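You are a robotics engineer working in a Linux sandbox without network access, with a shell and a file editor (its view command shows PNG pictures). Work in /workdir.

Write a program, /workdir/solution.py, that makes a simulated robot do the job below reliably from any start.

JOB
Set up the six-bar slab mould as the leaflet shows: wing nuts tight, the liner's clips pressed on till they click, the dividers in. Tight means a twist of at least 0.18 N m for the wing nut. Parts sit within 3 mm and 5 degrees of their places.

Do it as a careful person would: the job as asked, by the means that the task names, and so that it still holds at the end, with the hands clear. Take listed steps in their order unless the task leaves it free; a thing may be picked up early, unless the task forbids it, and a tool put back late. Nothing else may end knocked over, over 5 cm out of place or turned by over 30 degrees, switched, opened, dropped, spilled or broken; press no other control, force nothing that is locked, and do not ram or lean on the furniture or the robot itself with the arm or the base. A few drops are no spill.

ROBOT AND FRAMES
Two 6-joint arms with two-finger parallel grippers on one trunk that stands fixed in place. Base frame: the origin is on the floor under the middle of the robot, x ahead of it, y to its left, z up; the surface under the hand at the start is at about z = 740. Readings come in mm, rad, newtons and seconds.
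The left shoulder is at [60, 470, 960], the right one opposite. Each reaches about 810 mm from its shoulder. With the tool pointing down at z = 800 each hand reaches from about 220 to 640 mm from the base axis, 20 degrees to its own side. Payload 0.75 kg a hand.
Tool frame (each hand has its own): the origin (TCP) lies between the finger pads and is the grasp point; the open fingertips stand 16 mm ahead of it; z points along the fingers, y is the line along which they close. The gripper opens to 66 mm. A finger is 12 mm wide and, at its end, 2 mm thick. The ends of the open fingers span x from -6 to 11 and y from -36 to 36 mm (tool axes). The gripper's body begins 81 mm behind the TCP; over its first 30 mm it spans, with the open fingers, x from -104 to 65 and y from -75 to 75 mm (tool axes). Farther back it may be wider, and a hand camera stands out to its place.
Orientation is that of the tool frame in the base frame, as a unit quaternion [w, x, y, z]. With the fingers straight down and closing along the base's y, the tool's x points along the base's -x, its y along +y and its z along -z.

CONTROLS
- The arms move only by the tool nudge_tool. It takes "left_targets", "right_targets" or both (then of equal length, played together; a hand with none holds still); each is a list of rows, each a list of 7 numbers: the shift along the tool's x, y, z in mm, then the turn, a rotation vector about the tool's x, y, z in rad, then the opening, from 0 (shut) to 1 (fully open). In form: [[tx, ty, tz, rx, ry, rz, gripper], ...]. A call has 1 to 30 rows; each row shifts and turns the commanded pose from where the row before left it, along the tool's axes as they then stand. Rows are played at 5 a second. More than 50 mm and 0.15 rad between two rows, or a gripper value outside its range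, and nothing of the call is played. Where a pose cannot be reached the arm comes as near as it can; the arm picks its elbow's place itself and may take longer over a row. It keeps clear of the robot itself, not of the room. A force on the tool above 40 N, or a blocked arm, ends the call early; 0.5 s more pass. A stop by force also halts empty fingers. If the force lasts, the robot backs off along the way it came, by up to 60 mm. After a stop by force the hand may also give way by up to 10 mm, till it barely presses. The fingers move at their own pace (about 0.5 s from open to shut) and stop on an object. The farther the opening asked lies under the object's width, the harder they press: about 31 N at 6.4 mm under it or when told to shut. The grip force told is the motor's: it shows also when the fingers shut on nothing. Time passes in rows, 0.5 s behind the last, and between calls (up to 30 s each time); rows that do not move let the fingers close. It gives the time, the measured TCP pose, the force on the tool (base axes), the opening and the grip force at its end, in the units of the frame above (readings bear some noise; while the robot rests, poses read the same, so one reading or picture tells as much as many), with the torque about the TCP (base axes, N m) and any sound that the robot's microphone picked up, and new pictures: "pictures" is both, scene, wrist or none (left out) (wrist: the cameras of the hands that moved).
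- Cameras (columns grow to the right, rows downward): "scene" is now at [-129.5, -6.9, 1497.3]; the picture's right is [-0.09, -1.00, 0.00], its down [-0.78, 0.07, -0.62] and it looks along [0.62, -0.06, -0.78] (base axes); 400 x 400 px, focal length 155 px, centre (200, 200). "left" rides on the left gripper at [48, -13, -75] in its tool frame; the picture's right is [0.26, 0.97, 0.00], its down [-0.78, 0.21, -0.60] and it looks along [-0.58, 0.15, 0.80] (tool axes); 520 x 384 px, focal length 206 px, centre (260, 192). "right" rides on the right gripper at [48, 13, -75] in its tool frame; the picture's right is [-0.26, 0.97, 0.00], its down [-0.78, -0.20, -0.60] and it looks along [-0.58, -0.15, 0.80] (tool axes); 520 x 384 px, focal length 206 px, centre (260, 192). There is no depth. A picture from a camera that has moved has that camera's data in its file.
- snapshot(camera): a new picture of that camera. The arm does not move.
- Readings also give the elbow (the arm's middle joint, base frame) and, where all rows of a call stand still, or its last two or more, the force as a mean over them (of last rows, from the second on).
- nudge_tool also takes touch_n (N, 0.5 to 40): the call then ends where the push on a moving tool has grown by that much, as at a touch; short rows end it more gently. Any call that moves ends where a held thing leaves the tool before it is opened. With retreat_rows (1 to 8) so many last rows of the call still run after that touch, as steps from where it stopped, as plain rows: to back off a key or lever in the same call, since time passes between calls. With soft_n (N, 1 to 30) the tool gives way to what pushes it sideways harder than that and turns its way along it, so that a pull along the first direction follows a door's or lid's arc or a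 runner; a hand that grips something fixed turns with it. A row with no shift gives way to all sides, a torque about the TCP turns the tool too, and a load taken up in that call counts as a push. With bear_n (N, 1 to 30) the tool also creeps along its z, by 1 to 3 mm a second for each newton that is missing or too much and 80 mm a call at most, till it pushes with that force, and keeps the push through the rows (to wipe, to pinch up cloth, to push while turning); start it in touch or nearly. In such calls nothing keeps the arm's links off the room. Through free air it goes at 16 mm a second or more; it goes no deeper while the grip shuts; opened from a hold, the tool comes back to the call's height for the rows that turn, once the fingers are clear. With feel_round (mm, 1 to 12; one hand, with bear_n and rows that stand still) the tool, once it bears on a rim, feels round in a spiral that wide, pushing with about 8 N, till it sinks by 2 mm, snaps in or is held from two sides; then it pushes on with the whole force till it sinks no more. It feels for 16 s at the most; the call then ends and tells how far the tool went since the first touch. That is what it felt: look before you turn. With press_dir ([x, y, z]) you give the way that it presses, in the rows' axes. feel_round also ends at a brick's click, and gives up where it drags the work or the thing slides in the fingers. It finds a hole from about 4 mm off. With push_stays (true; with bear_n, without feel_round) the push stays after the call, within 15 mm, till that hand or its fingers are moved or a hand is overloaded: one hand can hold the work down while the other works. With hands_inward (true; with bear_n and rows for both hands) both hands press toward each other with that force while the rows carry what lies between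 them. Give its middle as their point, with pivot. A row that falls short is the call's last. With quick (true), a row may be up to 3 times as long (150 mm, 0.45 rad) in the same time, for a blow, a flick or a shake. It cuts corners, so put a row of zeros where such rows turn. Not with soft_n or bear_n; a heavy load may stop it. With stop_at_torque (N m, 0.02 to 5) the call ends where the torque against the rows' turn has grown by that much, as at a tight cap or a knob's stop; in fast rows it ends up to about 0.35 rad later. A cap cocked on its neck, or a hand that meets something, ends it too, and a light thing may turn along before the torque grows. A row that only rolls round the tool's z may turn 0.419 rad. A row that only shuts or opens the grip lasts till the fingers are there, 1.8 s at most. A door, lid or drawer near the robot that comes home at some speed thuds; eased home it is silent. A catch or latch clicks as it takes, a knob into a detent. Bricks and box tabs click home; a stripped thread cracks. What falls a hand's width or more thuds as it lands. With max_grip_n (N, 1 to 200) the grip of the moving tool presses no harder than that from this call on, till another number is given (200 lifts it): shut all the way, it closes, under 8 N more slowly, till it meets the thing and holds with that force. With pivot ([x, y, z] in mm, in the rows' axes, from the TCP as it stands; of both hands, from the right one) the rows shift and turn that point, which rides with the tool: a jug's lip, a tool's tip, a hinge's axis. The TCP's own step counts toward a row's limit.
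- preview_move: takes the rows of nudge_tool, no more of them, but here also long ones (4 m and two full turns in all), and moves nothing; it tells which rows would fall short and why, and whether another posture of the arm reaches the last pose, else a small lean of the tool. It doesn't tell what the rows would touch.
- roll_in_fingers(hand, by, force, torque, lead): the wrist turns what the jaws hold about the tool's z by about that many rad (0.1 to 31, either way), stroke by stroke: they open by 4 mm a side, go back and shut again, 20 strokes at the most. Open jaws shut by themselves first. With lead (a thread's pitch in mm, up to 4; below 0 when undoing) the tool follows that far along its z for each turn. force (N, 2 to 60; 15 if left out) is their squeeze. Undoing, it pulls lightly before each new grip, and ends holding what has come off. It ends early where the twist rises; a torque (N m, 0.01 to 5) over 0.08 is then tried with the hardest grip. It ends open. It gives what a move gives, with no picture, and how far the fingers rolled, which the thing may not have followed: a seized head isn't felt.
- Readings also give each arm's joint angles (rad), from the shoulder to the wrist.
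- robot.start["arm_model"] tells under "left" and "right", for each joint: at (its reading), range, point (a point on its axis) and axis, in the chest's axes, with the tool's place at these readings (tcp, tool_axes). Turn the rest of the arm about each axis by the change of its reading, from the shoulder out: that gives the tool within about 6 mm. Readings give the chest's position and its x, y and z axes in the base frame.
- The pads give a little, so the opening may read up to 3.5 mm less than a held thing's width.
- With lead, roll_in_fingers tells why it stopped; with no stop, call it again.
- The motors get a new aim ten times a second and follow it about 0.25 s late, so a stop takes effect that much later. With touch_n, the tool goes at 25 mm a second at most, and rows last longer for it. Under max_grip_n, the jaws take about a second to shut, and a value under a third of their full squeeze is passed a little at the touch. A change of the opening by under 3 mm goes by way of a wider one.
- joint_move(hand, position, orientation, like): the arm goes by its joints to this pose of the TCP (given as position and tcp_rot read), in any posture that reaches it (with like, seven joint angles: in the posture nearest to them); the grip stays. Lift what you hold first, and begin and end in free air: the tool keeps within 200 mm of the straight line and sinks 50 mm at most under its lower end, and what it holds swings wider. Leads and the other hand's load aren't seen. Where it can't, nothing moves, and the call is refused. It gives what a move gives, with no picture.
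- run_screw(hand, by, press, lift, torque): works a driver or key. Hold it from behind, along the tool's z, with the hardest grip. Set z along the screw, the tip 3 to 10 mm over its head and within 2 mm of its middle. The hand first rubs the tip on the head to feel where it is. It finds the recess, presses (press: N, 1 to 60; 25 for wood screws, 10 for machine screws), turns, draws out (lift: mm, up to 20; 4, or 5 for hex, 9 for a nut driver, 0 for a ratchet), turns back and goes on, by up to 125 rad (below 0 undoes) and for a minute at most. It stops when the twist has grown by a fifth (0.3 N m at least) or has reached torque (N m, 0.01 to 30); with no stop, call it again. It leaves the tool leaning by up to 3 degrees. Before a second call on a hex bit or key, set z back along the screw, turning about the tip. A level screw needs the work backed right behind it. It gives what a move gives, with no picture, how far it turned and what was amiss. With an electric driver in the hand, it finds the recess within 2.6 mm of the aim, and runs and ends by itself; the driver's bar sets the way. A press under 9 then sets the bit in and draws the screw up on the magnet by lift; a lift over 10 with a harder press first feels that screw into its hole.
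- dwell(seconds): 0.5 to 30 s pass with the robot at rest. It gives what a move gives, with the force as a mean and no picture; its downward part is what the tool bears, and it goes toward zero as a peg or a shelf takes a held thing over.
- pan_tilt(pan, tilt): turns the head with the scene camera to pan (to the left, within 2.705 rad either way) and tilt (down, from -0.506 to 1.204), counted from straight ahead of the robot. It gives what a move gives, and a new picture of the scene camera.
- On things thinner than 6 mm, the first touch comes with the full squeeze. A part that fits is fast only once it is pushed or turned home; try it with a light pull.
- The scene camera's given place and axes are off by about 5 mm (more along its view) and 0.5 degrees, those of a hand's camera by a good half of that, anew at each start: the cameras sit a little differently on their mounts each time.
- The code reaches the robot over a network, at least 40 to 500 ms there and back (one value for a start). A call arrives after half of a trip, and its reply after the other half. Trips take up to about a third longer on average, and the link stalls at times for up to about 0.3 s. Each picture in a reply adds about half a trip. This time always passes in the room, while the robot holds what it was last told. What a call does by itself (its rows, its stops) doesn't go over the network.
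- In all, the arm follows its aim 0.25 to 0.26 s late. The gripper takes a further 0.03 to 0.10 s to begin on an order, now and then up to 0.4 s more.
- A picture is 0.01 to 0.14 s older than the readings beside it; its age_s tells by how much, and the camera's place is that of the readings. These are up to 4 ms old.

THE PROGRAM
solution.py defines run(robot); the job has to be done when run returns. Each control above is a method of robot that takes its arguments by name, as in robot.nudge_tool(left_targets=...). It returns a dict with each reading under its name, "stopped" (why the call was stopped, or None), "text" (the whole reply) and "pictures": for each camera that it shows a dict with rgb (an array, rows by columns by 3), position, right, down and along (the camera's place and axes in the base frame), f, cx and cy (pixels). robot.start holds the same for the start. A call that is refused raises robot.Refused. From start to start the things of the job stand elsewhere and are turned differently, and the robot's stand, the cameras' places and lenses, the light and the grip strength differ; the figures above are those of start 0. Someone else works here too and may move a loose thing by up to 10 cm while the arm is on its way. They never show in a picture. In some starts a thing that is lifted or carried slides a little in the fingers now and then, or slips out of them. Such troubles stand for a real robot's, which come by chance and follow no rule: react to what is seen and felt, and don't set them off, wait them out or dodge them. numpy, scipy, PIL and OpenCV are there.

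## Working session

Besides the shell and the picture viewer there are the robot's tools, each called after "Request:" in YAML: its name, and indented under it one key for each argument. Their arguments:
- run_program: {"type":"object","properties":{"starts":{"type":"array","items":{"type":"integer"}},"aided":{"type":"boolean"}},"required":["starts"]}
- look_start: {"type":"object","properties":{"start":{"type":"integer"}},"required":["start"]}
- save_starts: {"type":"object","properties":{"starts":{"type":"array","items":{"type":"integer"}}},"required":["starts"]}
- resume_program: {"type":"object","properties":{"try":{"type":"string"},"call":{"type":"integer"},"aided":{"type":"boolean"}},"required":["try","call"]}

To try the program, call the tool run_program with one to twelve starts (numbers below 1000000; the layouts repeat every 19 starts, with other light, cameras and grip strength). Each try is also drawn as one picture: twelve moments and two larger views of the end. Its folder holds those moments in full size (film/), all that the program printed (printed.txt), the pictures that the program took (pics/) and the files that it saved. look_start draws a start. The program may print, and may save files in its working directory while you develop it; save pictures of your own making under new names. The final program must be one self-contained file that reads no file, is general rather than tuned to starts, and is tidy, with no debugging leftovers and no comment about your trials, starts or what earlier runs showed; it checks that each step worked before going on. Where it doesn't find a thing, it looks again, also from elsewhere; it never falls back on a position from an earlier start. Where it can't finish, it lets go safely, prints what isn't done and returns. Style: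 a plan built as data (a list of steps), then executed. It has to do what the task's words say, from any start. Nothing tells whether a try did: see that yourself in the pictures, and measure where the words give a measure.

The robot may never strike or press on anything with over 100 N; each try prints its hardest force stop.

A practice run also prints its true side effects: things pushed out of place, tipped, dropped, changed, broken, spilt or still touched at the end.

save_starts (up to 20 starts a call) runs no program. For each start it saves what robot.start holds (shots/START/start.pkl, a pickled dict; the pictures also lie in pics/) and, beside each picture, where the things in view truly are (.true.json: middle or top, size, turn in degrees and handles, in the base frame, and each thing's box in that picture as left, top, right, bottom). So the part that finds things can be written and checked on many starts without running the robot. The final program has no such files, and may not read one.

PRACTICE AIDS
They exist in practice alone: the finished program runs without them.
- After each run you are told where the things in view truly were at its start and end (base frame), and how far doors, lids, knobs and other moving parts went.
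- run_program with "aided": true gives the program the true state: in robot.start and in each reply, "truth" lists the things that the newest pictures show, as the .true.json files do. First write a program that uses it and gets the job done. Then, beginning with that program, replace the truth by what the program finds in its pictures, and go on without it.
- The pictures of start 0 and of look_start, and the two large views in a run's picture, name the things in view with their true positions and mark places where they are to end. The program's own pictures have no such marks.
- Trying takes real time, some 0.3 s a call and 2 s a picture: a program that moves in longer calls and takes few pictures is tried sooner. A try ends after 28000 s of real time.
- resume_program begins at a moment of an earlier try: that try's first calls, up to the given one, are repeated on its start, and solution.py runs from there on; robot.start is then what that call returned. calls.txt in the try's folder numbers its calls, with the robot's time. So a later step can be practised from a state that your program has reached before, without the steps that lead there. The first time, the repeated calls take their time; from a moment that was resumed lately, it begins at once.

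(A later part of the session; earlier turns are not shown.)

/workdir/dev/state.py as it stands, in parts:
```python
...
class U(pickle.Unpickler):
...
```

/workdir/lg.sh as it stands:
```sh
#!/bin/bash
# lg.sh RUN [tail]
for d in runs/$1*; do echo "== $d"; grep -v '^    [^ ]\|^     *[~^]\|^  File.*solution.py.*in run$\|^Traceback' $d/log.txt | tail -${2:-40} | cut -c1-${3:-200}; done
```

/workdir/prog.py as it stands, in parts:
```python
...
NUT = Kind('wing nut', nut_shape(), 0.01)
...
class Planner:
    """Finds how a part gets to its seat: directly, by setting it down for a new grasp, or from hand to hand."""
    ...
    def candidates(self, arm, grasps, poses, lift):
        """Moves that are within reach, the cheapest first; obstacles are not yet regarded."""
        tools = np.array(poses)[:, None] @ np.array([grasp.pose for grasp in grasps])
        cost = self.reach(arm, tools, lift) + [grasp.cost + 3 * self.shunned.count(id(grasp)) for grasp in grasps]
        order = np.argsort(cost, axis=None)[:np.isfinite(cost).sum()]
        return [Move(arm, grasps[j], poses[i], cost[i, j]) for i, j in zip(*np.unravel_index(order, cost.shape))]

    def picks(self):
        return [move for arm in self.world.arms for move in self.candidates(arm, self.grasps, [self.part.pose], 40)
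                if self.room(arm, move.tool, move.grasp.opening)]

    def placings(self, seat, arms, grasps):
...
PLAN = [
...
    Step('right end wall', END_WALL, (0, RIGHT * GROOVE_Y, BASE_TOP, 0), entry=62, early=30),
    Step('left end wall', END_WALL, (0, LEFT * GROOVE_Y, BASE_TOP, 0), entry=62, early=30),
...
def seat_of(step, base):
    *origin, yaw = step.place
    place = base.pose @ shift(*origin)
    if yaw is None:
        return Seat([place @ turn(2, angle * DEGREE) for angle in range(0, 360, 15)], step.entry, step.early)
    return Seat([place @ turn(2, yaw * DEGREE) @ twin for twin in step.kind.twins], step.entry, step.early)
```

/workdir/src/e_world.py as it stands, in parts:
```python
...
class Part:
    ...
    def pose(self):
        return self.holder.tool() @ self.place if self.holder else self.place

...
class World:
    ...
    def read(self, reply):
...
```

```bash
cd /workdir; cat src/h_*.py src/i_*.py src/j_*.py
```

```text
# ---------------------------------------------------------------- choosing grasps

@dataclass
class Grasp:
    pose: np.ndarray  # of the tool, in the part's axes
    width: float
    cost: float

    @property
    def opening(self):
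        return min(self.width + 14, FULL_OPENING)


def pinches(tip, yaw, width, leans, cost=0.0):
    """Grasps from above, the fingers reaching down to `tip`; the jaws close along y turned by yaw, and lean about it."""
    return [Grasp(shift(*tip) @ turn(2, yaw + flip) @ shift(z=5 * abs(np.sin(lean * DEGREE)))
                  @ turn(1, np.pi + lean * DEGREE) @ shift(z=-16), width, cost + (lean / 40) ** 2)
            for lean in leans for flip in (0, np.pi)]


def plate_grasps(places, height, width, cost_per_mm):
    return [grasp for x in places for grasp in pinches((x, 0, height), 0, width, range(-60, 61, 15), abs(x) * cost_per_mm)]


def across_grasps(places, height, thickness, reach):
    """Grasps over the whole height of a plate, from either face, with the fingertips `reach` past its middle."""
    return [Grasp(shift(x, -reach * s, height / 2) @ turn(0, s * np.pi / 2) @ turn(1, slant * DEGREE) @ turn(2, flip)
                  @ shift(z=-16), height, 2 + abs(x) / 15 + (slant / 30) ** 2 + 12 / thickness)
            for x, s, slant, flip in product(places, BOTH, (-30, -15, 0, 15, 30), (0, np.pi))]


def list_grasps(kind):
    if kind is LONG_WALL:
        return plate_grasps((-60, -30, 0, 30, 60), 40, 18, 1 / 15) + across_grasps((-30, -15, 0, 15, 30), 62, 18, 5)
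    if kind is END_WALL:
        return plate_grasps((-30, -15, 0, 15, 30), 42, 12, 1 / 40)
    if kind is LONG_DIVIDER:
        return plate_grasps((-55, -12, 0, 12, 55), 38, 3, 1 / 50)
    if kind is SHORT_DIVIDER:
        return plate_grasps((-35, -20, 20, 35), 38, 3, 1 / 50)
    if kind is LINER:
        leans = range(-45, 46, 15)
        sides = [pinches((x, s * 62, 43), 0, 4, leans, abs(x) / 20) for x in (-25, 0, 25) for s in BOTH]
        ends = [pinches((s * 92, y, 43), np.pi / 2, 4, leans, 4) for y in (-16, 16) for s in BOTH]
        return sum(sides + ends, [])
    if kind is CLIP:
        return (pinches((0, 0, 20.5), np.pi / 2, 32, (-60, -56, -52, -46, -38, -30, -15, 0, 15, 30))
                + pinches((0, 0, 20), 0, 28, (-45, -30, -15, 0, 15, 30), 0.5))
    return pinches((0, 0, 1.5), 0, 12.6, (-40, -30, -20, -10, 0, 10, 20, 30))


@lru_cache(maxsize=None)
def grasps_of(kind):
    """The grasps of a kind of part in which only the fingers touch it."""
    def touches(grasp):
        body = np.vstack([solid.skin(12) for solid in hand_shape(0, 0).solids[6:]])
        depth = apply(grasp.pose, body) @ np.swapaxes(kind.shape.planes[..., :3], 1, 2) + kind.shape.planes[:, None, :, 3]
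        return depth.max(2).min() < 4
    return [grasp for grasp in list_grasps(kind) if not touches(grasp)]


@dataclass
class Seat:
    """Where a part is to go: it comes down from `entry` above a goal, and may be let go up to `early` above it."""
    goals: list
    entry: float = 0.0
    early: float = 0.0


@dataclass
class Move:
    """An arm with a grasp on a part that is at a pose; the part may be let go `early` mm above it."""
    arm: Arm
    grasp: Grasp
    pose: np.ndarray
    cost: float
    early: float = 0.0

    @property
    def tool(self):
        return self.pose @ self.grasp.pose


BACK_OFF = shift(z=-45)


def cheapest(moves, count=1):
    return sorted(moves, key=lambda move: move.cost)[:count]


class Planner:
    """Finds how a part gets to its seat: directly, by setting it down for a new grasp, or from hand to hand."""

    def __init__(self, world, part, shunned=()):
        self.world, self.part, self.shunned = world, part, shunned
        self.terrain, self.grasps = Terrain(world, [part]), grasps_of(part.kind)

    def reach(self, arm, tools, lift):
        """The cost of working at tool poses, which includes backing off from them and lifting."""
        joints, cost = arm.solve(tools)
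        for near in (tools @ BACK_OFF, shift(z=lift) @ tools):
            there, more = arm.solve(near, joints)
            cost = cost + 0.3 * more + np.where(np.abs(there - joints).max(-1) < 0.8, 0, np.inf)
        return cost

    def room(self, arm, tool, opening):
        tools = np.array([tool @ shift(z=-back) for back in (0, 15, 45)])
        return self.terrain.hand_clearance(arm, tools, opening).min() > 0

    def candidates(self, arm, grasps, poses, lift):
        """Moves that are within reach, the cheapest first; obstacles are not yet regarded."""
        tools = np.array(poses)[:, None] @ np.array([grasp.pose for grasp in grasps])
        cost = self.reach(arm, tools, lift) + [grasp.cost + 3 * self.shunned.count(id(grasp)) for grasp in grasps]
        order = np.argsort(cost, axis=None)[:np.isfinite(cost).sum()]
        return [Move(arm, grasps[j], poses[i], cost[i, j]) for i, j in zip(*np.unravel_index(order, cost.shape))]

    def picks(self):
        return [move for arm in self.world.arms for move in self.candidates(arm, self.grasps, [self.part.pose], 40)
                if self.room(arm, move.tool, move.grasp.opening)]

    def placings(self, seat, arms, grasps):
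        found = {}
        for arm, early in product(arms, np.linspace(0, seat.early, int(seat.early / 5) + 1)):
            for goal_number, goal in enumerate(seat.goals):
                for move in self.candidates(arm, grasps, [shift(z=early) @ goal], seat.entry + 8 - early):
                    key = arm.name, goal_number, id(move.grasp)
                    if key not in found and self.room(arm, move.tool, min(move.grasp.width + 8, FULL_OPENING)):
                        found[key] = Move(arm, move.grasp, goal, move.cost + early / 25, early)
        return list(found.values())

    def free_spots(self):
        """Poses on the board in which the part would stand free."""
        shape = self.part.kind.shape
        xs, ys = (np.arange(shape.low[i] - 3, shape.high[i] + 5, 4) for i in (0, 1))
        foot = np.column_stack(grid(xs, ys, [10.5]))
        poses = np.array([shift(x, y) @ turn(2, yaw * DEGREE) for x, y, yaw in zip(*grid(
            (-128, -100), np.arange(-210, 400, 35), np.arange(0, 360, 30)))])
        points = apply(poses, foot)
        return list(poses[(self.terrain.clearance(points, 2) > 0) & (points[..., 0].min(1) > -152)])

    def by_table(self, takes, placings):
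        """The best (cost, take, setting down, placing) with a new grasp on the board in between."""
        spots, best = self.free_spots(), []
        if not spots:
            return None
        legs = []
        for ends in (takes, placings):
            legs.append(np.array([self.reach(end.arm, np.array(spots) @ end.grasp.pose, 40) + end.cost for end in ends]))
        for spot in np.argsort(legs[0].min(0) + legs[1].min(0))[:60]:
            chosen = [next(((leg[i, spot], ends[i]) for i in np.argsort(leg[:, spot]) if np.isfinite(leg[i, spot])
                            and self.room(ends[i].arm, spots[spot] @ ends[i].grasp.pose, ends[i].grasp.opening)), None)
                      for leg, ends in zip(legs, (takes, placings))]
            if all(chosen):
                (first, take), (second, placing) = chosen
                best.append((first + second + 4, take, Move(take.arm, take.grasp, spots[spot], 0), placing))
                if len(best) > 5:
                    break
        return min(best, key=lambda way: way[0], default=None)

    def by_air(self, takes, placings):
        """The best (cost, take, passing on, placing) with the other hand taking over in the air."""
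        middle = np.mean([arm.base[:3, 3] for arm in self.world.arms], 0)
        poses = np.array([shift(middle[0] + x, middle[1] + y, z) @ turn(2, yaw * DEGREE) @ turn(0, tilt * DEGREE)
                          for x, y, z, yaw, tilt in zip(*grid((300, 380), (-100, 0, 100), (135,), np.arange(0, 360, 30), (-30, 0, 30)))])
        costs = [np.array([self.reach(end.arm, poses @ end.grasp.pose, 10) + end.cost for end in ends])
                 for ends in (takes, placings)]
        total = costs[0][:, None] + costs[1] + 3 * (1 - poses[:, 2, 2])
        for i, j in product(range(len(takes)), range(len(placings))):
            if takes[i].arm is placings[j].arm or not self.side_by_side(takes[i].grasp, placings[j].grasp):
                total[i, j] = np.inf
        for flat in np.argsort(total, axis=None)[:min(300, np.isfinite(total).sum())]:
            i, j, k = np.unravel_index(flat, total.shape)
            clouds = [end.arm.cloud(end.arm.solve(poses[k] @ end.grasp.pose)[0]) for end in (takes[i], placings[j])]
            forearm = -len(FOREARM_SKIN)
            if min(self.terrain.clearance(cloud, 2) for cloud in clouds) > 5 and all(
                    cKDTree(a).query(b[forearm:])[0].min() > 50 for a, b in (clouds, clouds[::-1])):
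                return total[i, j, k] + 6, takes[i], Move(placings[j].arm, placings[j].grasp, poses[k], 0), placings[j]
        return None

    @staticmethod
    def side_by_side(first, second):
        """Whether two hands can hold a part with these grasps at once."""
        between = inverse(first.pose) @ second.pose
        if norm(between[:3, 3]) < 25:
            return False
        points = hand_shape(round(second.opening), 0).skin(10)
        points = np.vstack([apply(between @ shift(z=-back), points) for back in (0, 40)])
        return np.isinf(hand_tree(round(first.opening)).query(points, distance_upper_bound=12)[0]).all()

    def way(self, seat):
        """(cost, take, stop on the way or None, placing); `take` is the present grasp if the part is in a hand."""
        part, placings = self.part, self.placings(seat, self.world.arms, self.grasps)
        if part.holder:
            takes = [Move(part.holder, Grasp(inverse(part.place), part.holder.opening, 0), part.pose, 0)]
            direct = [(takes[0], move) for move in self.placings(seat, [part.holder], [takes[0].grasp])]
        else:
            takes = self.picks()
            direct = [(take, move) for take, move in product(takes, placings) if take.arm is move.arm and take.grasp is move.grasp]
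        ways = [(take.cost + move.cost, take, None, move) for take, move in direct]
        if takes and placings and min((way[0] for way in ways), default=np.inf) > cheapest(placings)[0].cost + 7:
            takes, placings = cheapest(takes, 24), cheapest(placings, 24)
            if part.kind in (END_WALL, LINER, NUT, CLIP):
                ways.append(self.by_table(takes, placings))
            if part.kind not in (NUT, CLIP):
                ways.append(self.by_air(takes, placings))
        return min(filter(None, ways), key=lambda way: way[0], default=None)


@lru_cache(maxsize=None)
def hand_tree(opening):
    return cKDTree(hand_shape(opening, 0).skin(5))


# ---------------------------------------------------------------- handling parts

IN_FINGERS = spread((1.5, 0.3, 1.5), (1.0, 1.5, 0.7))  # of a part just grasped, in the tool's axes
SLIPPED = spread((3.0, 0.1, 3.0), (0.3, 4.0, 0.3))


def in_part_axes(covariance, place):
    carry = adjoint(inverse(place))
    return carry @ covariance @ carry.T


def foot_points(kind, pose):
    """The corners of the face of a part's box that is lowest in this pose, in the part's axes."""
    corners = np.array(list(product(*zip(kind.shape.low, kind.shape.high))))
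    return corners[np.argsort(apply(pose, corners)[:, 2])[:4]]


class Handler(Mover):
    """Takes parts, carries them and lets them go."""

    def glide(self, arm, tools, step=20.0, **options):
        return self.play(arm, self.straight(arm, tools, step), **options)

    def go_near(self, arm, tool, standoff, **options):
        """Travels to a standoff from which the hand can go straight to a tool pose."""
        return self.travel(arm, arm.solve(standoff, arm.solve(tool)[0])[0], **options)

    def widest(self, arm, tool, least):
        """The widest opening for which there is room: it gives the camera the best view."""
        terrain = Terrain(self.world)
        return FULL_OPENING if terrain.clearance(apply(tool, arm.shape(FULL_OPENING).skin(5)), 2) > 0 else least

    def take(self, part, move):
        """Grasps a part that stands on the table or is held by the other hand."""
        arm, grasp, giver = move.arm, move.grasp, part.holder

        def tool(back):
            return part.pose @ grasp.pose @ shift(z=-back)
        depth = min(norm(part.kind.shape.high - part.kind.shape.low) / 2, 24)
        self.go_near(arm, tool(0), tool(45), grip=self.widest(arm, tool(45), grasp.opening), look=True)
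        self.confirm(arm, part)
        self.glide(arm, [tool(depth + 4)], grip=grasp.opening, look=True)
        for _ in range(4):
            miss = to_vector(inverse(tool(0)) @ arm.tool())
            note('take miss', miss[:3], miss[3:] / DEGREE)
            if abs(miss[1]) + 8 * norm(miss[3:]) < (grasp.opening - grasp.width) / 2 - 0.8 and abs(miss[0]) < 3:
                break
            self.glide(arm, [tool(depth + 4)], look=True)
        self.glide(arm, [tool(0)], step=8, rest=1)
        place = inverse(arm.tool()) @ part.pose
        miss = to_vector(place @ grasp.pose)
        note('in', miss[:3], miss[3:] / DEGREE)
        if abs(miss[2]) > 6:
            self.glide(arm, [tool(45)])
            raise Trouble('the fingers do not get round the %s' % part.kind.name)
        self.play(arm, [None], grip=0, rest=2)
        note('width', arm.opening)
        if not grasp.width - 4 < arm.opening < grasp.width + 2.5:
            self.let_go(arm, grasp.opening)
            raise Trouble('the fingers missed the %s' % part.kind.name)
        place = from_vector(miss * (1, 0, 1, 0, 1, 0)) @ inverse(grasp.pose)
        self.world.put(part, arm.tool() @ place, in_part_axes(IN_FINGERS, place), arm)
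        if giver:
            self.let_go(giver, min(giver.opening + 20, FULL_OPENING))
            self.look(arm)
        else:
            self.glide(arm, [shift(z=rise) @ arm.tool() for rise in (6, 40)], look=True)
        self.confirm(arm, part)

    def confirm(self, arm, part):
        """Makes sure that the last picture showed a part where it is believed to be."""
        if part.misses:
            note('not seen', part.kind.name)

    def recover(self):
        for arm in self.world.arms:
            if not arm.held:
                self.glide(arm, [shift(z=30) @ arm.tool()])
        for part in self.world.parts:
            if part.lost:
                arm = self.world.arms[int(part.middle[1] < 0)]
                views = self.survey(arm, [part.middle[:2]] * 2, (180, 220))
                fit = best_fit(views, part.kind.shape, part.pose, spread((8, 8, 3), (2, 2, 6)), self.world.things([part]), 8)
                note('refound', fit.share, fit.count, fit.pose[:3, 3])
                self.world.put(part, fit.pose, spread(1.5, 1.5))
                part.lost = False

    def let_go(self, arm, opening):
        self.play(arm, [None], grip=opening, rest=1)
        self.glide(arm, [arm.tool() @ shift(z=-back) for back in (8, 45)])

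    def release(self, arm, covariance):
        """Takes the strain off the held part, opens the fingers and backs away."""
        part = arm.held
        self.play(arm, [arm.joints], rest=1)
        self.world.put(part, part.pose, covariance)
        self.let_go(arm, min(arm.opening + 10, FULL_OPENING))

    def set_down(self, move):
        arm, part = move.arm, move.arm.held
        tool = move.pose @ inverse(part.place)
        self.go_near(arm, tool, shift(z=35) @ tool, look=True)
        tool = move.pose @ inverse(part.place)
        self.glide(arm, [shift(z=8) @ tool, shift(z=-1.5) @ tool], step=8, rest=1)
        self.release(arm, spread((1.5, 1.5, 0.3), (0.5, 0.5, 3)))
        part.place = settled(part.pose, 0.0)

    def hand_over(self, part, move):
        giver = part.holder
        tool = move.pose @ inverse(part.place)
        self.go_near(giver, tool, tool, look=True)
        self.take(part, move)

    def watch(self, arm, target, later):
        """Brings the other hand's camera to see a point from the side, clear of this arm's `later` tool poses."""
        other, terrain = self.world.other(arm), Terrain(self.world)
        joints, cost, directions = self.viewpoints(other, target, (160, 210))
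        cost += 4 * np.abs(directions @ unit(arm.camera()[:3, 3] - target)) + 3 * directions[:, 2]
        body = cKDTree(arm.cloud(np.array([arm.joints] + self.straight(arm, later, 30))).reshape(-1, 3))
        hand = cKDTree(apply(arm.tool(), arm.shape().skin(12)))
        for index in np.argsort(cost)[:400]:
            sight = target + np.outer(np.arange(30, 160, 10), directions[index])
            if terrain.clearance(sight, 0) > 0 and self.apart(sight, hand, 18):
                cloud = other.cloud(joints[index], 12, FULL_OPENING)
                if terrain.clearance(cloud, 2) > 12 and self.apart(cloud, body, 45):
                    stops = self.route(other, joints[index])
                    if stops:
                        with suppress(Trouble):
                            self.follow(other, stops, grip=FULL_OPENING, look=True)
                            return other
        return None


class Fitter(Handler):
    """Fits parts into the mould."""

    def __init__(self, robot, world, base):
        super().__init__(robot, world)
        self.base = base

    def bring(self, step, shunned=()):
        """Gets a part for a step into a hand that can seat it; returns that hand's move."""
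        for _ in range(4):
            held = [arm.held for arm in self.world.arms if arm.held]
            parts = held or [part for part in self.world.parts if part.kind is step.kind and part.goal is None]
            ways = [(Planner(self.world, part, shunned).way(seat_of(step, self.base)), part) for part in parts]
            if not any(way for way, _ in ways):
                raise Trouble('no %s can be brought to its place' % step.kind.name)
            (_, take, stop, placing), part = min((way for way in ways if way[0]), key=lambda way: way[0][0])
            if not part.holder:
                self.take(part, take)
            elif not stop:
                return placing
            elif stop.arm is part.holder:
                self.set_down(stop)
            else:
                self.hand_over(part, stop)
        raise Trouble('the %s does not get into the right hand' % step.kind.name)

    def misfit(self, part):
        """How far each corner of a part's foot is from its place."""
        goal = self.base.pose @ part.goal
        points = foot_points(part.kind, goal)
        return apply(part.pose, points) - apply(goal, points)

    def over_goal(self, arm, height):
        """The tool pose that holds the part `height` above its place."""
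        return shift(z=height) @ self.base.pose @ arm.held.goal @ inverse(arm.held.place)

    def align(self, arm, height, watcher, tolerance):
        for _ in range(3):
            self.glide(arm, [self.over_goal(arm, height)], look=True)
            if watcher:
                self.look(watcher)
            misfit = self.misfit(arm.held) - height * Z
            note('align', misfit.mean(0), np.abs(misfit).max(0), trim=True)
            if np.abs(misfit[:, :2]).max() < tolerance:
                return

    def stir(self, arm, height, radius):
        """Rubs the held part round on what bears it, so that it drops into its seat."""
        part, phases = arm.held, np.arange(1, 23) * 0.85
        swing = np.minimum(radius / part.kind.shape.radius, 2 * DEGREE)
        goal, tools = shift(z=height) @ self.base.pose @ part.goal, []
        for size, phase in zip(np.minimum(0.4 + phases / 12, 1), phases):
            tools.append(shift(*size * radius * np.array([np.cos(phase), np.sin(phase)])) @ goal
                         @ turn(2, size * swing * np.sin(0.62 * phase)) @ inverse(part.place))
        self.glide(arm, tools + [self.over_goal(arm, height)], rest=1)

    def depth(self, arm, watcher):
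        """How high the highest corner of the held part's foot is over its place, by sight."""
        self.world.loosen(arm.held, in_part_axes(SLIPPED / 4, arm.held.place))
        for eye in filter(None, (arm, watcher)):
            self.look(eye)
        note('depth', self.misfit(arm.held)[[0, 3]])
        return self.misfit(arm.held)[:, 2].max()

    def insert(self, step, move):
        arm, part = move.arm, move.arm.held
        part.goal = inverse(self.base.pose) @ move.pose
        self.world.loosen(part, in_part_axes(SLIPPED, part.place))
        self.go_near(arm, self.over_goal(arm, move.early), self.over_goal(arm, step.entry + 20), look=True)
        target = apply(move.pose, foot_points(part.kind, move.pose)).mean(0) + step.entry * Z
        watcher = self.watch(arm, target, [self.over_goal(arm, move.early), self.over_goal(arm, move.early) @ BACK_OFF])
        note('watcher', bool(watcher))
        for attempt in range(8):
            self.align(arm, step.entry + 4, watcher, 1.2)
            self.glide(arm, [self.over_goal(arm, step.entry - 6)], step=3, rest=1)
            if self.depth(arm, watcher) < step.entry - 3:
                break
            self.stir(arm, step.entry - 6, 2.0)
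            if self.depth(arm, watcher) < step.entry - 3:
                break
        else:
            raise Trouble('the %s does not go in' % step.name)
        self.glide(arm, [self.over_goal(arm, move.early - 1)], step=8, rest=1)
        note('down', self.misfit(part)[[0, 3]])
        self.release(arm, spread((1, 1, 2), 1))
        part.place = self.base.pose @ part.goal
        for eye in filter(None, (arm, watcher)):
            self.look(eye)
        note('end', self.misfit(part)[[0, 3]], part.misses)


# ---------------------------------------------------------------- the job

@dataclass
class Step:
    """A part and its place on the base: x, y, z and turn; see Seat for `entry` and `early`."""
    name: str
    kind: Kind
    place: tuple
    entry: float
    early: float = 0.0


FAR, NEAR, LEFT, RIGHT = 1, -1, 1, -1
CLIP_X, CLIP_Y, DIVIDER_FOOT = 71.5, 62.0, BASE_TOP + LINER_FLOOR
PLAN = [
    Step('far long wall', LONG_WALL, (FAR * STUD_X, 0, BASE_TOP, 90), entry=STUD_TOP - BASE_TOP, early=50),
    Step('near long wall', LONG_WALL, (NEAR * STUD_X, 0, BASE_TOP, -90), entry=STUD_TOP - BASE_TOP, early=50),
    Step('right end wall', END_WALL, (0, RIGHT * GROOVE_Y, BASE_TOP, 0), entry=62, early=30),
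    Step('left end wall', END_WALL, (0, LEFT * GROOVE_Y, BASE_TOP, 0), entry=62, early=30),
    Step('near left wing nut', NUT, (NEAR * STUD_X, LEFT * STUD_Y, WALL_TOP, None), entry=STUD_TOP - WALL_TOP),
    Step('near right wing nut', NUT, (NEAR * STUD_X, RIGHT * STUD_Y, WALL_TOP, None), entry=STUD_TOP - WALL_TOP),
    Step('far left wing nut', NUT, (FAR * STUD_X, LEFT * STUD_Y, WALL_TOP, None), entry=STUD_TOP - WALL_TOP),
    Step('far right wing nut', NUT, (FAR * STUD_X, RIGHT * STUD_Y, WALL_TOP, None), entry=STUD_TOP - WALL_TOP),
    Step('liner', LINER, (0, 0, BASE_TOP, 90), entry=62, early=35),
    Step('far left clip', CLIP, (FAR * CLIP_X, LEFT * CLIP_Y, WALL_TOP - 18, 90), entry=18),
    Step('far right clip', CLIP, (FAR * CLIP_X, RIGHT * CLIP_Y, WALL_TOP - 18, 90), entry=18),
    Step('near left clip', CLIP, (NEAR * CLIP_X, LEFT * CLIP_Y, WALL_TOP - 18, 90), entry=18),
    Step('near right clip', CLIP, (NEAR * CLIP_X, RIGHT * CLIP_Y, WALL_TOP - 18, 90), entry=18),
    Step('long divider', LONG_DIVIDER, (0, 0, DIVIDER_FOOT, 90), entry=58, early=20),
    Step('left short divider', SHORT_DIVIDER, (0, LEFT * 30, DIVIDER_FOOT, 0), entry=58, early=20),
    Step('right short divider', SHORT_DIVIDER, (0, RIGHT * 30, DIVIDER_FOOT, 0), entry=58, early=20),
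]


def seat_of(step, base):
    *origin, yaw = step.place
    place = base.pose @ shift(*origin)
    if yaw is None:
        return Seat([place @ turn(2, angle * DEGREE) for angle in range(0, 360, 15)], step.entry, step.early)
    return Seat([place @ turn(2, yaw * DEGREE) @ twin for twin in step.kind.twins], step.entry, step.early)
```

```bash
cd /workdir; cat dev/harness.py dev/draw.py dev/state.py dev/x1.py dev/x2.py dv.py u7.py u8.py ov.py; ls runs states start0/pics
```

```text
import pickle, time, os, sys, traceback
np.set_printoptions(precision=2, suppress=True, linewidth=220)
LOG = open('log.txt', 'a', buffering=1)
def say(*a): print(*a, file=LOG)
class Rec:
    """dev wrapper: counts calls, keeps replies"""
    def __init__(s, robot, calls=0, keep=False):
        s._r = robot; s.start = robot.start; s.Refused = robot.Refused; s.calls = calls; s.keep = keep; s.log = []; s.last = robot.start
        s.truth = robot.start.get('truth'); s.lastname = None; s.info = {}; s.pics = 0; s.time = robot.start.get('time', 0)
    def __getattr__(s, name):
        f = getattr(s._r, name)
        def call(**kw):
            s.calls += 1; r = f(**kw); s.lastname = name; s.time = r.get('time', s.time); s.pics += len(r.get('pictures') or {})
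            if 'left_position' in r: s.last = r; s.moved = s.calls
            if r.get('truth'): s.truth = r['truth']
            if s.keep: s.log.append((name, kw, r))
            L = [l for l in r.get('text', '').split('\n') if l.strip() and not l.startswith(('time:', 'left_', 'right_', 'chest', 'head pan', 'left joints allow', 'right joints allow', 'truth', 'picture'))]
            if L and name != 'snapshot': say('   !!', s.calls, name, ' | '.join(L)[:400])
            return r
        return call
def draw(view, things, scale=2, crop=None, mask=True):
    im = np.clip(view.rgb, 0, 255).astype(np.uint8)[:, :, ::-1].copy()
    if mask: im[view.hidden > 0] = im[view.hidden > 0] // 2 + np.array([30, 0, 0], np.uint8)
    im = cv2.resize(im, None, fx=scale, fy=scale, interpolation=cv2.INTER_CUBIC)
    for i, (shape, pose) in enumerate(things):
        e = Edges(view, shape, pose, things[:i] + things[i + 1:])
        if not e.count: continue
        sc, off, hid = e.search(3); f = (sc * np.exp(-.5 * (off / .6) ** 2)).sum(1)
        for u, w, h in zip(e.pixels, f, hid[:, 6]):
            if not h: cv2.circle(im, tuple(int(v) for v in ((u + .5) * scale - .5) * 16), 13, (0, 255, 0) if w > .3 else (0, 255, 255) if w > .12 else (255, 0, 255), -1, cv2.LINE_AA, 4)
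    if crop is not None:
        c, r = crop; c = np.clip(np.array(c), r, view.size - r); x0, y0 = ((c - r) * scale).astype(int); im = im[y0:y0 + int(2 * r * scale), x0:x0 + int(2 * r * scale)]
    return im[::-1, ::-1].copy()
import io, hashlib
KINDLIST = [BOARD, BASE, EMPTY_NEST, LONG_WALL, END_WALL, NUT, LINER, CLIP, LONG_DIVIDER, SHORT_DIVIDER]
CLASSES = dict(World=World, Arm=Arm, Part=Part)
class P(pickle.Pickler):
    def persistent_id(s, o):
        if isinstance(o, Kind): return ('k', KINDLIST.index(o))
        if isinstance(o, type) and o in CLASSES.values(): return ('c', o.__name__)
class U(pickle.Unpickler):
    def persistent_load(s, p): return KINDLIST[p[1]] if p[0] == 'k' else CLASSES[p[1]]
import glob
def startno(): return int(os.getcwd().split('start')[-1].split('_')[0])
def checkpoint(robot, world, label, extra=None):
    os.makedirs('/workdir/states', exist_ok=True); r = robot.last
    name = '/workdir/states/%d_%.1f_%s.pkl' % (startno(), r['time'], '_'.join('%.1f' % v for v in list(r['left_position']) + list(r['right_position'])))
    with open(name, 'wb') as f: P(f).dump((world, robot.moved, extra, robot.info))
    say('CHECKPOINT', label, 'call', robot.moved, 't %.0f' % robot.time)
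def restore(robot):
    r = robot.start; here = np.r_[r['time'], r['left_position'], r['right_position']]
    F = sorted(glob.glob('/workdir/states/%d_*.pkl' % startno()), key=lambda f: norm(np.array(os.path.basename(f)[:-4].split('_')[1:], float) - here))
    say('restored', F[0], here)
    world, robot.calls, extra, robot.info = U(open(F[0], 'rb')).load(); return world, extra
BOARDS = [(482,-80),(532,-30),(482,20),(532,-30),(432,-30),(482,20),(482,20),(532,20),(482,20),(482,20),(532,20),(482,20),(432,-30),(482,20),(482,-30),(432,70),(482,-30),(482,-80),(482,20)]
KINDS = {'long wall':LONG_WALL,'end wall':END_WALL,'small liner':LINER,'long divider':LONG_DIVIDER,'short divider':SHORT_DIVIDER,'wing nut':NUT,'liner clip':CLIP,'mould base':BASE}
def layout(): return int(os.getcwd().split('start')[-1].split('_')[0]) % 19
def truth_of(robot, kind, near):
    ts = [(np.array(t['centre']) - [*BOARDS[layout()], 749], t['yaw'], t['tilt']) for t in robot.truth or [] if KINDS.get(t['name']) is kind]
    return min(ts, key=lambda t: norm(t[0] - near), default=None)
def add_truth(world):
    for t in pickle.load(open('/workdir/truth.pkl', 'rb'))[layout()]:
        k = KINDS.get(t['name'])
        if k and k is not BASE:
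            T = frame(None, t['c']) @ turn(2, t['yaw'] * DEGREE) @ frame(None, -k.shape.centre)
            if k is LONG_WALL and t['tilt'] > 80: T = frame(None, t['c']) @ turn(2, t['yaw'] * DEGREE) @ turn(0, np.pi / 2) @ shift(z=-31)
            world.add(k, T, spread((1.5, 1.5, 1), (1 + t['tilt'] % 90 * .7,) * 2 + (2,)))
ROBOT = None
def note(*a, trim=False):
    say('  [%d %.0fs]' % (ROBOT.calls, ROBOT.time), *[' '.join(str(np.round(x, 2 if np.shape(x) == (6,) else 1)).split()) if isinstance(x, (np.ndarray, float)) else x for x in a])
SHOTS = [0]
def spy(on=True):
    """saves an overlay of every absorbed view"""
    ab = World.absorb
    def absorb(s, arm, picture):
        v = ab(s, arm, picture); os.makedirs('o', exist_ok=True); SHOTS[0] += 1
        pickle.dump((ROBOT.calls, arm.name, v.camera, v.focal, np.median(arm.tints, 0), np.packbits(v.hidden > 0), [(KINDLIST.index(p.kind), p.pose, p.holder and p.holder.name, p.goal is not None) for p in [s.board] + s.parts], arm.tool(), arm.opening), open('views.pkl', 'ab'))
        cv2.imwrite('o/%03d_%s.jpg' % (ROBOT.calls, arm.name), draw(v, s.things(), 2, mask=False)); return v
    World.absorb = absorb
    op = Mover.play
    def play(s, arm, path, *a, **k):
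        q0 = arm.joints
        try: return op(s, arm, path, *a, **k)
        finally:
            t = [p for p in path if p is not None]
            if t:
                e = arm.joints - t[-1]
                pickle.dump((arm.name, ROBOT.calls, q0, np.array(t), arm.aim, arm.joints, arm.weight(t[-1]), arm.held and arm.held.kind.name, sys._getframe(2).f_code.co_name), open('plays.pkl', 'ab'))
                if VERBOSE or np.abs(e).max() > 0.025: say('      play', ROBOT.calls, arm.name, len(path), 'e', (e * 1e3).round(0), 'w %.1f' % arm.opening, *((q0, t[-1]) if np.abs(e).max() > 0.025 else ()))
    Mover.play = play
VERBOSE = 0
def begin(robot):
    global ROBOT
    ROBOT = robot = Rec(robot)
    if robot.start['time'] > 0: return (robot,) + restore(robot)
    world = World(robot.start, find_board(robot.start['pictures']['scene']))
    world.add(BASE, shift(BASE_X), spread((0.7, 0.7, 0.05), (0.02, 0.02, 0.3))); m = Mover(robot, world)
    for arm in world.arms:
        s = arm.side; m.park(world.other(arm))
        m.survey(arm, [(30, 20 * s), (0, 80 * s), (-120, 40 * s), (-120, 200 * s), (-120, 340 * s), (-100, 460 * s), (0, 330 * s), (80, 460 * s), (130, 330 * s), (90, 190 * s)])
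    add_truth(world); world.surveyed = True
    checkpoint(robot, world, 'surveyed', 0)
    return robot, world, 0
def steps(robot, world, f, first, last):
    for i in range(first, last):
        step = PLAN[i]; say('STEP', step.name)
        for attempt in range(3):
            try:
                move = f.bring(step); checkpoint(robot, world, 'holding ' + step.name, i)
                f.insert(step, move); checkpoint(robot, world, 'done ' + step.name, i + 1); break
            except Trouble as t:
                say('TROUBLE', t)
                if 'slipped' not in str(t): raise
                f.recover()
UPTO = 4; VERBOSE = 0
def run(robot):
    robot, world, first = begin(robot); spy()
    f = Fitter(robot, world, world.parts[0])
    try:
        for i in range(first, UPTO):
            step = PLAN[i]; say('STEP', step.name)
            for attempt in range(3):
                try:
                    move = f.bring(step); checkpoint(robot, world, 'holding ' + step.name, i)
                    f.insert(step, move); checkpoint(robot, world, 'done ' + step.name, i + 1); break
                except Trouble as t:
                    say('TROUBLE', t)
                    if 'slipped' not in str(t): raise
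                    f.recover()
    except Exception: say(traceback.format_exc()); print('failed')
VERBOSE = 0
def run(robot):
    robot, world, first = begin(robot); spy()
    f = Fitter(robot, world, world.parts[0])
    try:
        steps(robot, world, f, first, 4)
        step = PLAN[4]
        move = f.bring(step); checkpoint(robot, world, 'holding ' + step.name, 4)
        arm, part = move.arm, move.arm.held
        part.goal = inverse(f.base.pose) @ move.pose
        def st(label):
            r = robot.last; T = arm.tool(); g = f.base.pose @ part.goal
            note(label, 'tip', apply(T, (0, 0, 16)) - g[:3, 3], 'F', np.array(r[arm.name + '_force']), 'Tz', np.array(r[arm.name + '_ft_torque']) @ T[:3, 2] * 100, 'w', arm.opening, 'q6', arm.joints[5] / DEGREE, 'truth', truth_of(robot, NUT, part.middle), 'est', part.middle, heading(part.pose) / DEGREE)
        f.go_near(arm, f.over_goal(arm, 0), f.over_goal(arm, step.entry + 20), look=True)
        watcher = f.watch(arm, move.pose[:3, 3] + 10 * Z, [f.over_goal(arm, 0)]); note('watcher', bool(watcher))
        f.align(arm, step.entry + 3, watcher, 0.8); st('hover'); checkpoint(robot, world, 'hover', 4)
        def eyes():
            for eye in filter(None, (arm, watcher)): f.look(eye)
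        f.glide(arm, [f.over_goal(arm, step.entry - 4)], step=2, rest=2); eyes(); st('press')
        f.glide(arm, [f.over_goal(arm, step.entry + 5)], step=2, rest=2); eyes(); st('pull')
        for k in range(3):
            f.glide(arm, [f.over_goal(arm, step.entry - 4)], step=2, rest=2); eyes(); st('press')
            part.goal = part.goal @ turn(2, -25 * DEGREE)
            f.glide(arm, [f.over_goal(arm, step.entry - 4)], rest=2); eyes(); st('turn')
            f.glide(arm, [f.over_goal(arm, step.entry + 5)], step=2, rest=2); eyes(); st('pull')
        f.glide(arm, [f.over_goal(arm, step.entry - 3)], step=2, rest=2); eyes(); st('press')
        f.release(arm, spread(1, 5)); eyes(); st('released'); checkpoint(robot, world, 'started', 4)
        R = arm.tool()[:3, :3]; c = part.pose[:3, 3]; a0 = heading(part.pose) + np.pi / 2
        def at(a, z): return frame(R, np.r_[c[:2] + 13 * np.array([np.cos(a), np.sin(a)]), z]) @ shift(z=-16)
        z = c[2] + 5
        f.glide(arm, [at(a0, z + 25)], grip=0, rest=2); f.glide(arm, [at(a0, z)], step=8); eyes(); st('beside')
        for k in range(9):
            f.glide(arm, [at(a0 - i * np.pi / 5, z - k - i / 10) for i in range(1, 11)]); f.look(watcher); st('stirred')
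    except Exception: say(traceback.format_exc()); print('failed')
"""dev helpers for offline work"""
from prog import *
import prog, pickle, time, glob, sys
from mont import mont
np.set_printoptions(precision=2, suppress=True, linewidth=220)
BOARDS=[(482,-80),(532,-30),(482,20),(532,-30),(432,-30),(482,20),(482,20),(532,20),(482,20),(482,20),(532,20),(482,20),(432,-30),(482,20),(482,-30),(432,70),(482,-30),(482,-80),(482,20)]
exec(open('/workdir/dev/draw.py').read())
KINDS={'long wall':LONG_WALL,'end wall':END_WALL,'small liner':LINER,'long divider':LONG_DIVIDER,'short divider':SHORT_DIVIDER,'wing nut':NUT,'liner clip':CLIP}
def surveylog(s): return pickle.load(open(glob.glob(f'/workdir/runs/01[56]_start{s}/log.pkl')[0],'rb'))
def truths(s):
    try: return pickle.load(open('/workdir/truth.pkl','rb'))[s]
    except Exception: pass
    start,log,_=surveylog(s); T={}
    for r in [start]+[r for _,_,r in log]:
        for t in r.get('truth') or []:
            T[(t['name'],*np.round(np.array(t['centre'])/6))]=t
    out=[]
    for t in T.values():
        t=dict(t); t['c']=np.array(t['centre'])-[*BOARDS[s],749]
        if not any(o['name']==t['name'] and norm(o['c']-t['c'])<5 for o in out): out.append(t)
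    return out
def truepose(t): k=KINDS[t['name']]; return frame(None,t['c'])@turn(2,t['yaw']*DEGREE)@frame(None,-k.shape.centre)
def replay(s,each=None):
    start,log,aims=surveylog(s)
    w=World(start,find_board(start['pictures']['scene'])); w.add(BASE, shift(BASE_X), spread((0.7, 0.7, 0.05), (0.02, 0.02, 0.3))); V=[]
    if each: each(w)
    for name,kw,r in log:
        w.read(r)
        for a in w.arms:
            if a.name in (r.get('pictures') or {}):
                v=w.absorb(a,r['pictures'][a.name]); v.arm=a; v.joints=a.joints; v.raw=r['pictures'][a.name]['rgb']; V.append(v)
    return w,V
from dv import *
from u8 import desc
def desc0(m):
    T=m.tool; q,c=m.arm.solve(T); return '%s w%d x%+d ln%d c%.1f'%(m.arm.name[0],m.grasp.width,m.grasp.pose[0,3]+16*m.grasp.pose[0,2],np.degrees(np.arccos(-T[2,2]))*np.sign(T[2,0]+1e-6),c)
for s in eval(sys.argv[1]):
    d=pickle.load(open(f'shots/{s}/start.pkl','rb')); w=World(d,shift(*BOARDS[s],749)); w.surveyed=True; base=w.add(BASE,shift(BASE_X),spread(1,1))
    for t in truths(s):
        if t['name'] in KINDS:
            T=truepose(t)
            if t['name']=='long wall' and t['tilt']>80: T=frame(None,t['c'])@turn(2,t['yaw']*DEGREE)@turn(0,np.pi/2)@shift(z=-31)
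            elif t['tilt']>3: T[2,3]=0
            w.add(KINDS[t['name']],T,spread(1,1))
    print('== layout',s,BOARDS[s])
    for st in PLAN:
        t0=time.time(); seat=seat_of(st,base); c=[(Planner(w,p).way(seat),p) for p in w.parts if p.kind is st.kind and p.goal is None]; ok=[x for x in c if x[0]]
        if not ok: print('  ',st.name,'NO WAY'); p=c[0][1]; p.goal=p.place=seat.goals[0]; continue
        (cost,take,stop,pl),p=min(ok,key=lambda x:x[0][0]); p.goal=p.place=pl.pose
        if len(sys.argv)<3 or cost>float(sys.argv[2]): print('  %-19s %4.1f'%(st.name,cost),desc(take),'|',stop and (stop.pose[:3,3].round(),desc(stop)),'|',desc(pl),'early',round(pl.early),'%d/%d %.1fs'%(len(ok),len(c),time.time()-t0))
from dv import *
def desc(m):
    T=m.tool; q,c=m.arm.solve(T); g=m.grasp.pose; return '%s w%d x%+d ln%d az%d cam%+.1f c%.1f e%d'%(m.arm.name[0],m.grasp.width,g[0,3]+16*g[0,2],np.degrees(np.arccos(-T[2,2])),np.degrees(np.arctan2(T[1,2],T[0,2])),T[2,0],m.cost,m.early)
def world(s):
    d=pickle.load(open(f'shots/{s}/start.pkl','rb')); w=World(d,shift(*BOARDS[s],749)); w.surveyed=True; base=w.add(BASE,shift(BASE_X),spread(1,1))
    for t in truths(s):
        if t['name'] in KINDS:
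            T=truepose(t)
            if t['name']=='long wall' and t['tilt']>80: T=frame(None,t['c'])@turn(2,t['yaw']*DEGREE)@turn(0,np.pi/2)@shift(z=-31)
            elif t['tilt']>3: T[2,3]=0
            w.add(KINDS[t['name']],T,spread(1,1))
    return w,base
if __name__=='__main__':
  for s in eval(sys.argv[1]):
    w,base=world(s); print('==',s,BOARDS[s])
    for i,st in enumerate(PLAN):
        seat=seat_of(st,base); ps=[p for p in w.parts if p.kind is st.kind and p.goal is None]; p=ps[0]
        if i in eval(sys.argv[2]):
            P=Planner(w,p); c=[m for a in w.arms for m in P.candidates(a,P.grasps,seat.goals,seat.entry+8)]
            pl=P.placings(seat,w.arms,P.grasps)
            print(st.name,'cand',len(c),[desc(m) for m in cheapest(c,3)],'\n    placings',len(pl),[desc(m) for m in cheapest(pl,4)])
            for p2 in ps:
                k=Planner(w,p2).picks(); print('    picks',p2.middle.round(),len(k),[desc(m) for m in cheapest(k,2)])
        p.goal=p.place=seat.goals[0]
"""ov.py RUN cols scale calls... : montage of overlays (nearest call; suffix l/r picks a hand; p prefix = plain picture)"""
import sys,glob,os
from mont import mont
d=glob.glob('/workdir/runs/%s*'%sys.argv[1])[0]; out=[]
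for a in sys.argv[4:]:
    F=sorted(glob.glob(d+'/o/*.jpg')); 
    if a[-1] in 'lr': F=[f for f in F if os.path.basename(f)[:-4].split('_')[1][0]==a[-1]]; a=a[:-1]
    out.append(min(F,key=lambda f:abs(int(os.path.basename(f).split('_')[0])-int(a))))
mont(out,'/workdir/v/m.png',int(sys.argv[2]),float(sys.argv[3]))
runs:
002_start1
003_start0
004_start0
005_start0
006_start0
006_start1
006_start2
007_start0
008_start0
009_start0
010_start0
011_start0
012_start0
013_start0
014_start1
015_start0
015_start1
015_start2
015_start3
015_start4
015_start5
015_start6
015_start7
015_start8
015_start9
016_start10
016_start11
016_start12
016_start13
016_start14
016_start15
016_start16
016_start17
016_start18
017_start15
017_start5
018_start5
019_start5
020_start15
021_start15
021_start5
022_start15
022_start5
023_start15
024_start15

start0/pics:
000_left.json
000_left.png
000_right.json
000_right.png
000_scene.json
000_scene.png

states:
15_100.9_544.9_95.4_856.3_422.8_56.7_862.3.pkl
15_111.5_431.9_264.3_842.8_422.5_57.3_862.1.pkl
15_111.6_432.8_264.1_843.2_422.6_57.0_861.9.pkl
15_132.8_399.4_66.0_862.8_382.8_-438.9_1127.3.pkl
15_138.9_400.3_68.1_862.8_273.7_84.6_937.7.pkl
15_143.2_509.9_441.3_847.0_382.4_-439.2_1127.4.pkl
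15_149.5_508.5_440.4_847.7_273.7_84.7_937.8.pkl
15_171.7_443.3_-39.3_871.4_273.7_85.0_937.9.pkl
15_182.0_501.2_378.8_846.1_273.7_85.1_937.9.pkl
15_183.8_443.1_-41.0_867.6_516.9_-139.5_889.0.pkl
15_194.7_503.5_379.1_845.8_517.7_-139.1_887.7.pkl
15_201.3_478.0_168.3_865.7_273.7_85.1_938.0.pkl
15_214.9_327.1_181.8_806.3_383.3_-438.4_1127.5.pkl
15_223.8_399.5_194.8_852.5_323.5_98.3_877.3.pkl
15_224.0_480.4_168.7_862.8_516.6_-138.7_886.8.pkl
15_70.0_381.9_439.7_1127.7_421.5_-131.1_920.7.pkl
15_82.2_439.3_321.7_842.6_422.1_-129.9_921.3.pkl
5_78.0_380.5_439.3_1127.4_523.8_-226.7_931.0.pkl
```

```bash
cd /workdir; ls v | head -80; ls runs/024_start15 runs/023_start15; cat mont.py; ./lg.sh 024 30 200
```

```text
a.png
b.png
m.png
runs/023_start15:
calls.txt
film
film.png
log.txt
o
pics
plays.pkl
printed.txt
solution.py
views.pkl

runs/024_start15:
calls.txt
film
film.png
log.txt
o
pics
plays.pkl
printed.txt
solution.py
views.pkl
import sys,cv2,numpy as np
def mont(files,out,cols=2,scale=1.8,flip=True):
    ims=[]
    for f in files:
        im=cv2.imread(f) if isinstance(f,str) else f
        if flip and im.shape[1]==520: im=im[::-1,::-1].copy()
        im=cv2.resize(im,None,fx=scale,fy=scale,interpolation=cv2.INTER_CUBIC)
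        if isinstance(f,str): cv2.putText(im,f.split('/')[-1],(5,18),0,0.6,(0,255,255),2)
        ims.append(im)
    H=max(i.shape[0] for i in ims);W=max(i.shape[1] for i in ims)
    rows=(len(ims)+cols-1)//cols
    o=np.zeros((rows*H,cols*W,3),np.uint8)
    for k,i in enumerate(ims): o[k//cols*H:k//cols*H+i.shape[0],k%cols*W:k%cols*W+i.shape[1]]=i
    cv2.imwrite(out,o)
if __name__=='__main__':
    mont(sys.argv[4:],sys.argv[1],int(sys.argv[2]),float(sys.argv[3]))
== runs/024_start15
  [65 152s] watcher True
  [67 153s] align [ 0.5 0.7 -0.5] [0.5 0.7 0.6]
  [70 156s] depth [[ 2.7 0.4 61.3] [ 2.7 0.6 62.7]]
  [73 163s] depth [[ 2.9 -0.2 56.8] [ 2.7 -1.4 62.5]]
  [75 165s] align [ 1.3 1. -0.8] [1.3 1. 0.8]
  [77 167s] align [0.7 0.2 1.7] [0.7 0.2 2. ]
  [80 170s] depth [[ 1.1 -1. 61.3] [ 1.1 -1.1 62.4]]
  [83 176s] depth [[ 1.1 0.2 54.9] [ 1. -0.7 56. ]]
  [84 180s] down [[ 1. 0. 0.7] [ 1. -0.7 1.5]]
  [89 184s] end [[ 0. 0.4 -1.1] [-0.1 -0.5 -0.1]] 0
CHECKPOINT done right end wall call 87 t 184
STEP left end wall
  [91 190s] take miss [ -1.3 0.3 -28.3] [-0.1 -0.3 0.3]
  [92 192s] in [ 1.4 -0. 0.6] [ 0. 0.4 -0.2]
  [93 193s] width 11.5
CHECKPOINT holding left end wall call 94 t 195
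  [95 198s] watcher False
  [96 199s] align [0.5 0.3 0.5] [0.5 0.7 0.7]
  [98 201s] depth [[ 3.1 -0.6 59.2] [ 3. -1.2 63.2]]
  [100 207s] depth [[ 3.7 -0.5 56.1] [ 3.4 -1.6 62.8]]
  [101 209s] align [ 0.8 1. -0.5] [0.8 1.2 0.7]
  [102 210s] align [ 0. -0.2 -1.3] [0. 0.2 1.4]
  [104 212s] depth [[ 0.2 -0.5 60.3] [ 0.2 -0.6 62. ]]
  [106 218s] depth [[-0.5 -0.3 53.7] [-0.6 -1. 56.3]]
  [107 220s] down [[ 0.2 -0.8 0.7] [ 0.2 -1.1 1.3]]
  [111 224s] end [[-0.7 -0. 0.5] [-0.7 -0.4 0.6]] 0
CHECKPOINT done left end wall call 110 t 224
  File "solution.py", line 1383, in bring
<run_path>.Trouble: no wing nut can be brought to its place
```

View /workdir/start0/pics/000_scene.png

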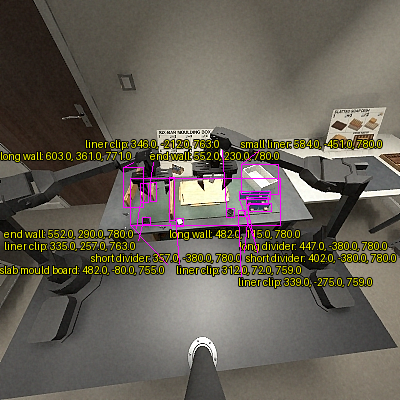

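```bash
cd /workdir; ls runs/002_start1/pics runs/003_start0/pics runs/004_start0/pics | head -80; cat runs/002_start1/printed.txt | head -20; ls *.md *.txt 2>/dev/null
```

```text
runs/002_start1/pics:
000_left.json
000_left.png
000_right.json
000_right.png
000_scene.json
000_scene.png

runs/003_start0/pics:
000_left.json
000_left.png
000_right.json
000_right.png
000_scene.json
000_scene.png
002_left.json
002_left.png
004_right.json
004_right.png
006_right.json
006_right.png
010_right.json
010_right.png
013_right.json
013_right.png
018_right.json
018_right.png
020_right.json
020_right.png
022_left.json
022_left.png
025_left.json
025_left.png
027_left.json
027_left.png
029_left.json
029_left.png

runs/004_start0/pics:
000_left.json
000_left.png
000_right.json
000_right.png
000_scene.json
000_scene.png
002_left.json
002_left.png
087_right.json
087_right.png
089_left.json
089_left.png
092_left.json
092_left.png
094_left.json
094_left.png
097_left.json
097_left.png
099_left.json
099_left.png
102_left.json
102_left.png
104_left.json
104_left.png
107_left.json
107_left.png
110_left.json
110_left.png
112_left.json
112_left.png
115_left.json
115_left.png
117_right.json
117_right.png
119_right.json
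119_right.png
122_right.json
122_right.png
124_right.json
124_right.png
127_right.json
NOTES.mdcat: runs/002_start1/printed.txt: No such file or directory
```

```bash
cd /workdir; cat > u10.py <<'E'
from dv import *
from u8 import desc
import io
exec(open('dev/state.py').read().split('import glob')[0])
def load(f): return U(open(f,'rb')).load()[0]
if __name__=='__main__':
    w=load(glob.glob('states/15_224.0*')[0]); base=w.parts[0]; st=PLAN[4]; seat=seat_of(st,base)
    for p in w.parts:
        if p.kind is NUT:
            P=Planner(w,p); print(p.middle, p.pose[2,3], p.pose[2,2], len(P.picks()), [len(P.candidates(a,P.grasps,[p.pose],40)) for a in w.arms], len(P.placings(seat,w.arms,P.grasps)), [len(P.candidates(a,P.grasps,seat.goals,16)) for a in w.arms])
    for p in w.parts[:9]: print(p.kind.name,p.middle)
E
python3 u10.py
```

```text
[143.07 449.49  -0.66] -9.661471941332136 0.9999679093784013 13 [13, 0] 0 [358, 0]
[ 17.23 497.99  -0.49] -9.486251055731282 0.9999364430621142 9 [9, 0] 0 [358, 0]
[-106.  115.    9.] 0.0 1.0 9 [13, 0] 0 [358, 0]
[-165.  103.    0.] -9.0 1.0 0 [16, 0] 0 [358, 0]
base [40.05  0.02 42.97]
long wall [-32.99  -1.12  46.4 ]
end wall [ 39.3  101.38  45.49]
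long wall [114.28  -0.64  45.31]
end wall [  39.83 -101.84   44.42]
liner [  93.02 -387.96   30.18]
long divider [ -35.23 -300.93   31.22]
short divider [ -80.3  -299.94   30.94]
short divider [-127.64 -300.41   30.43]
```

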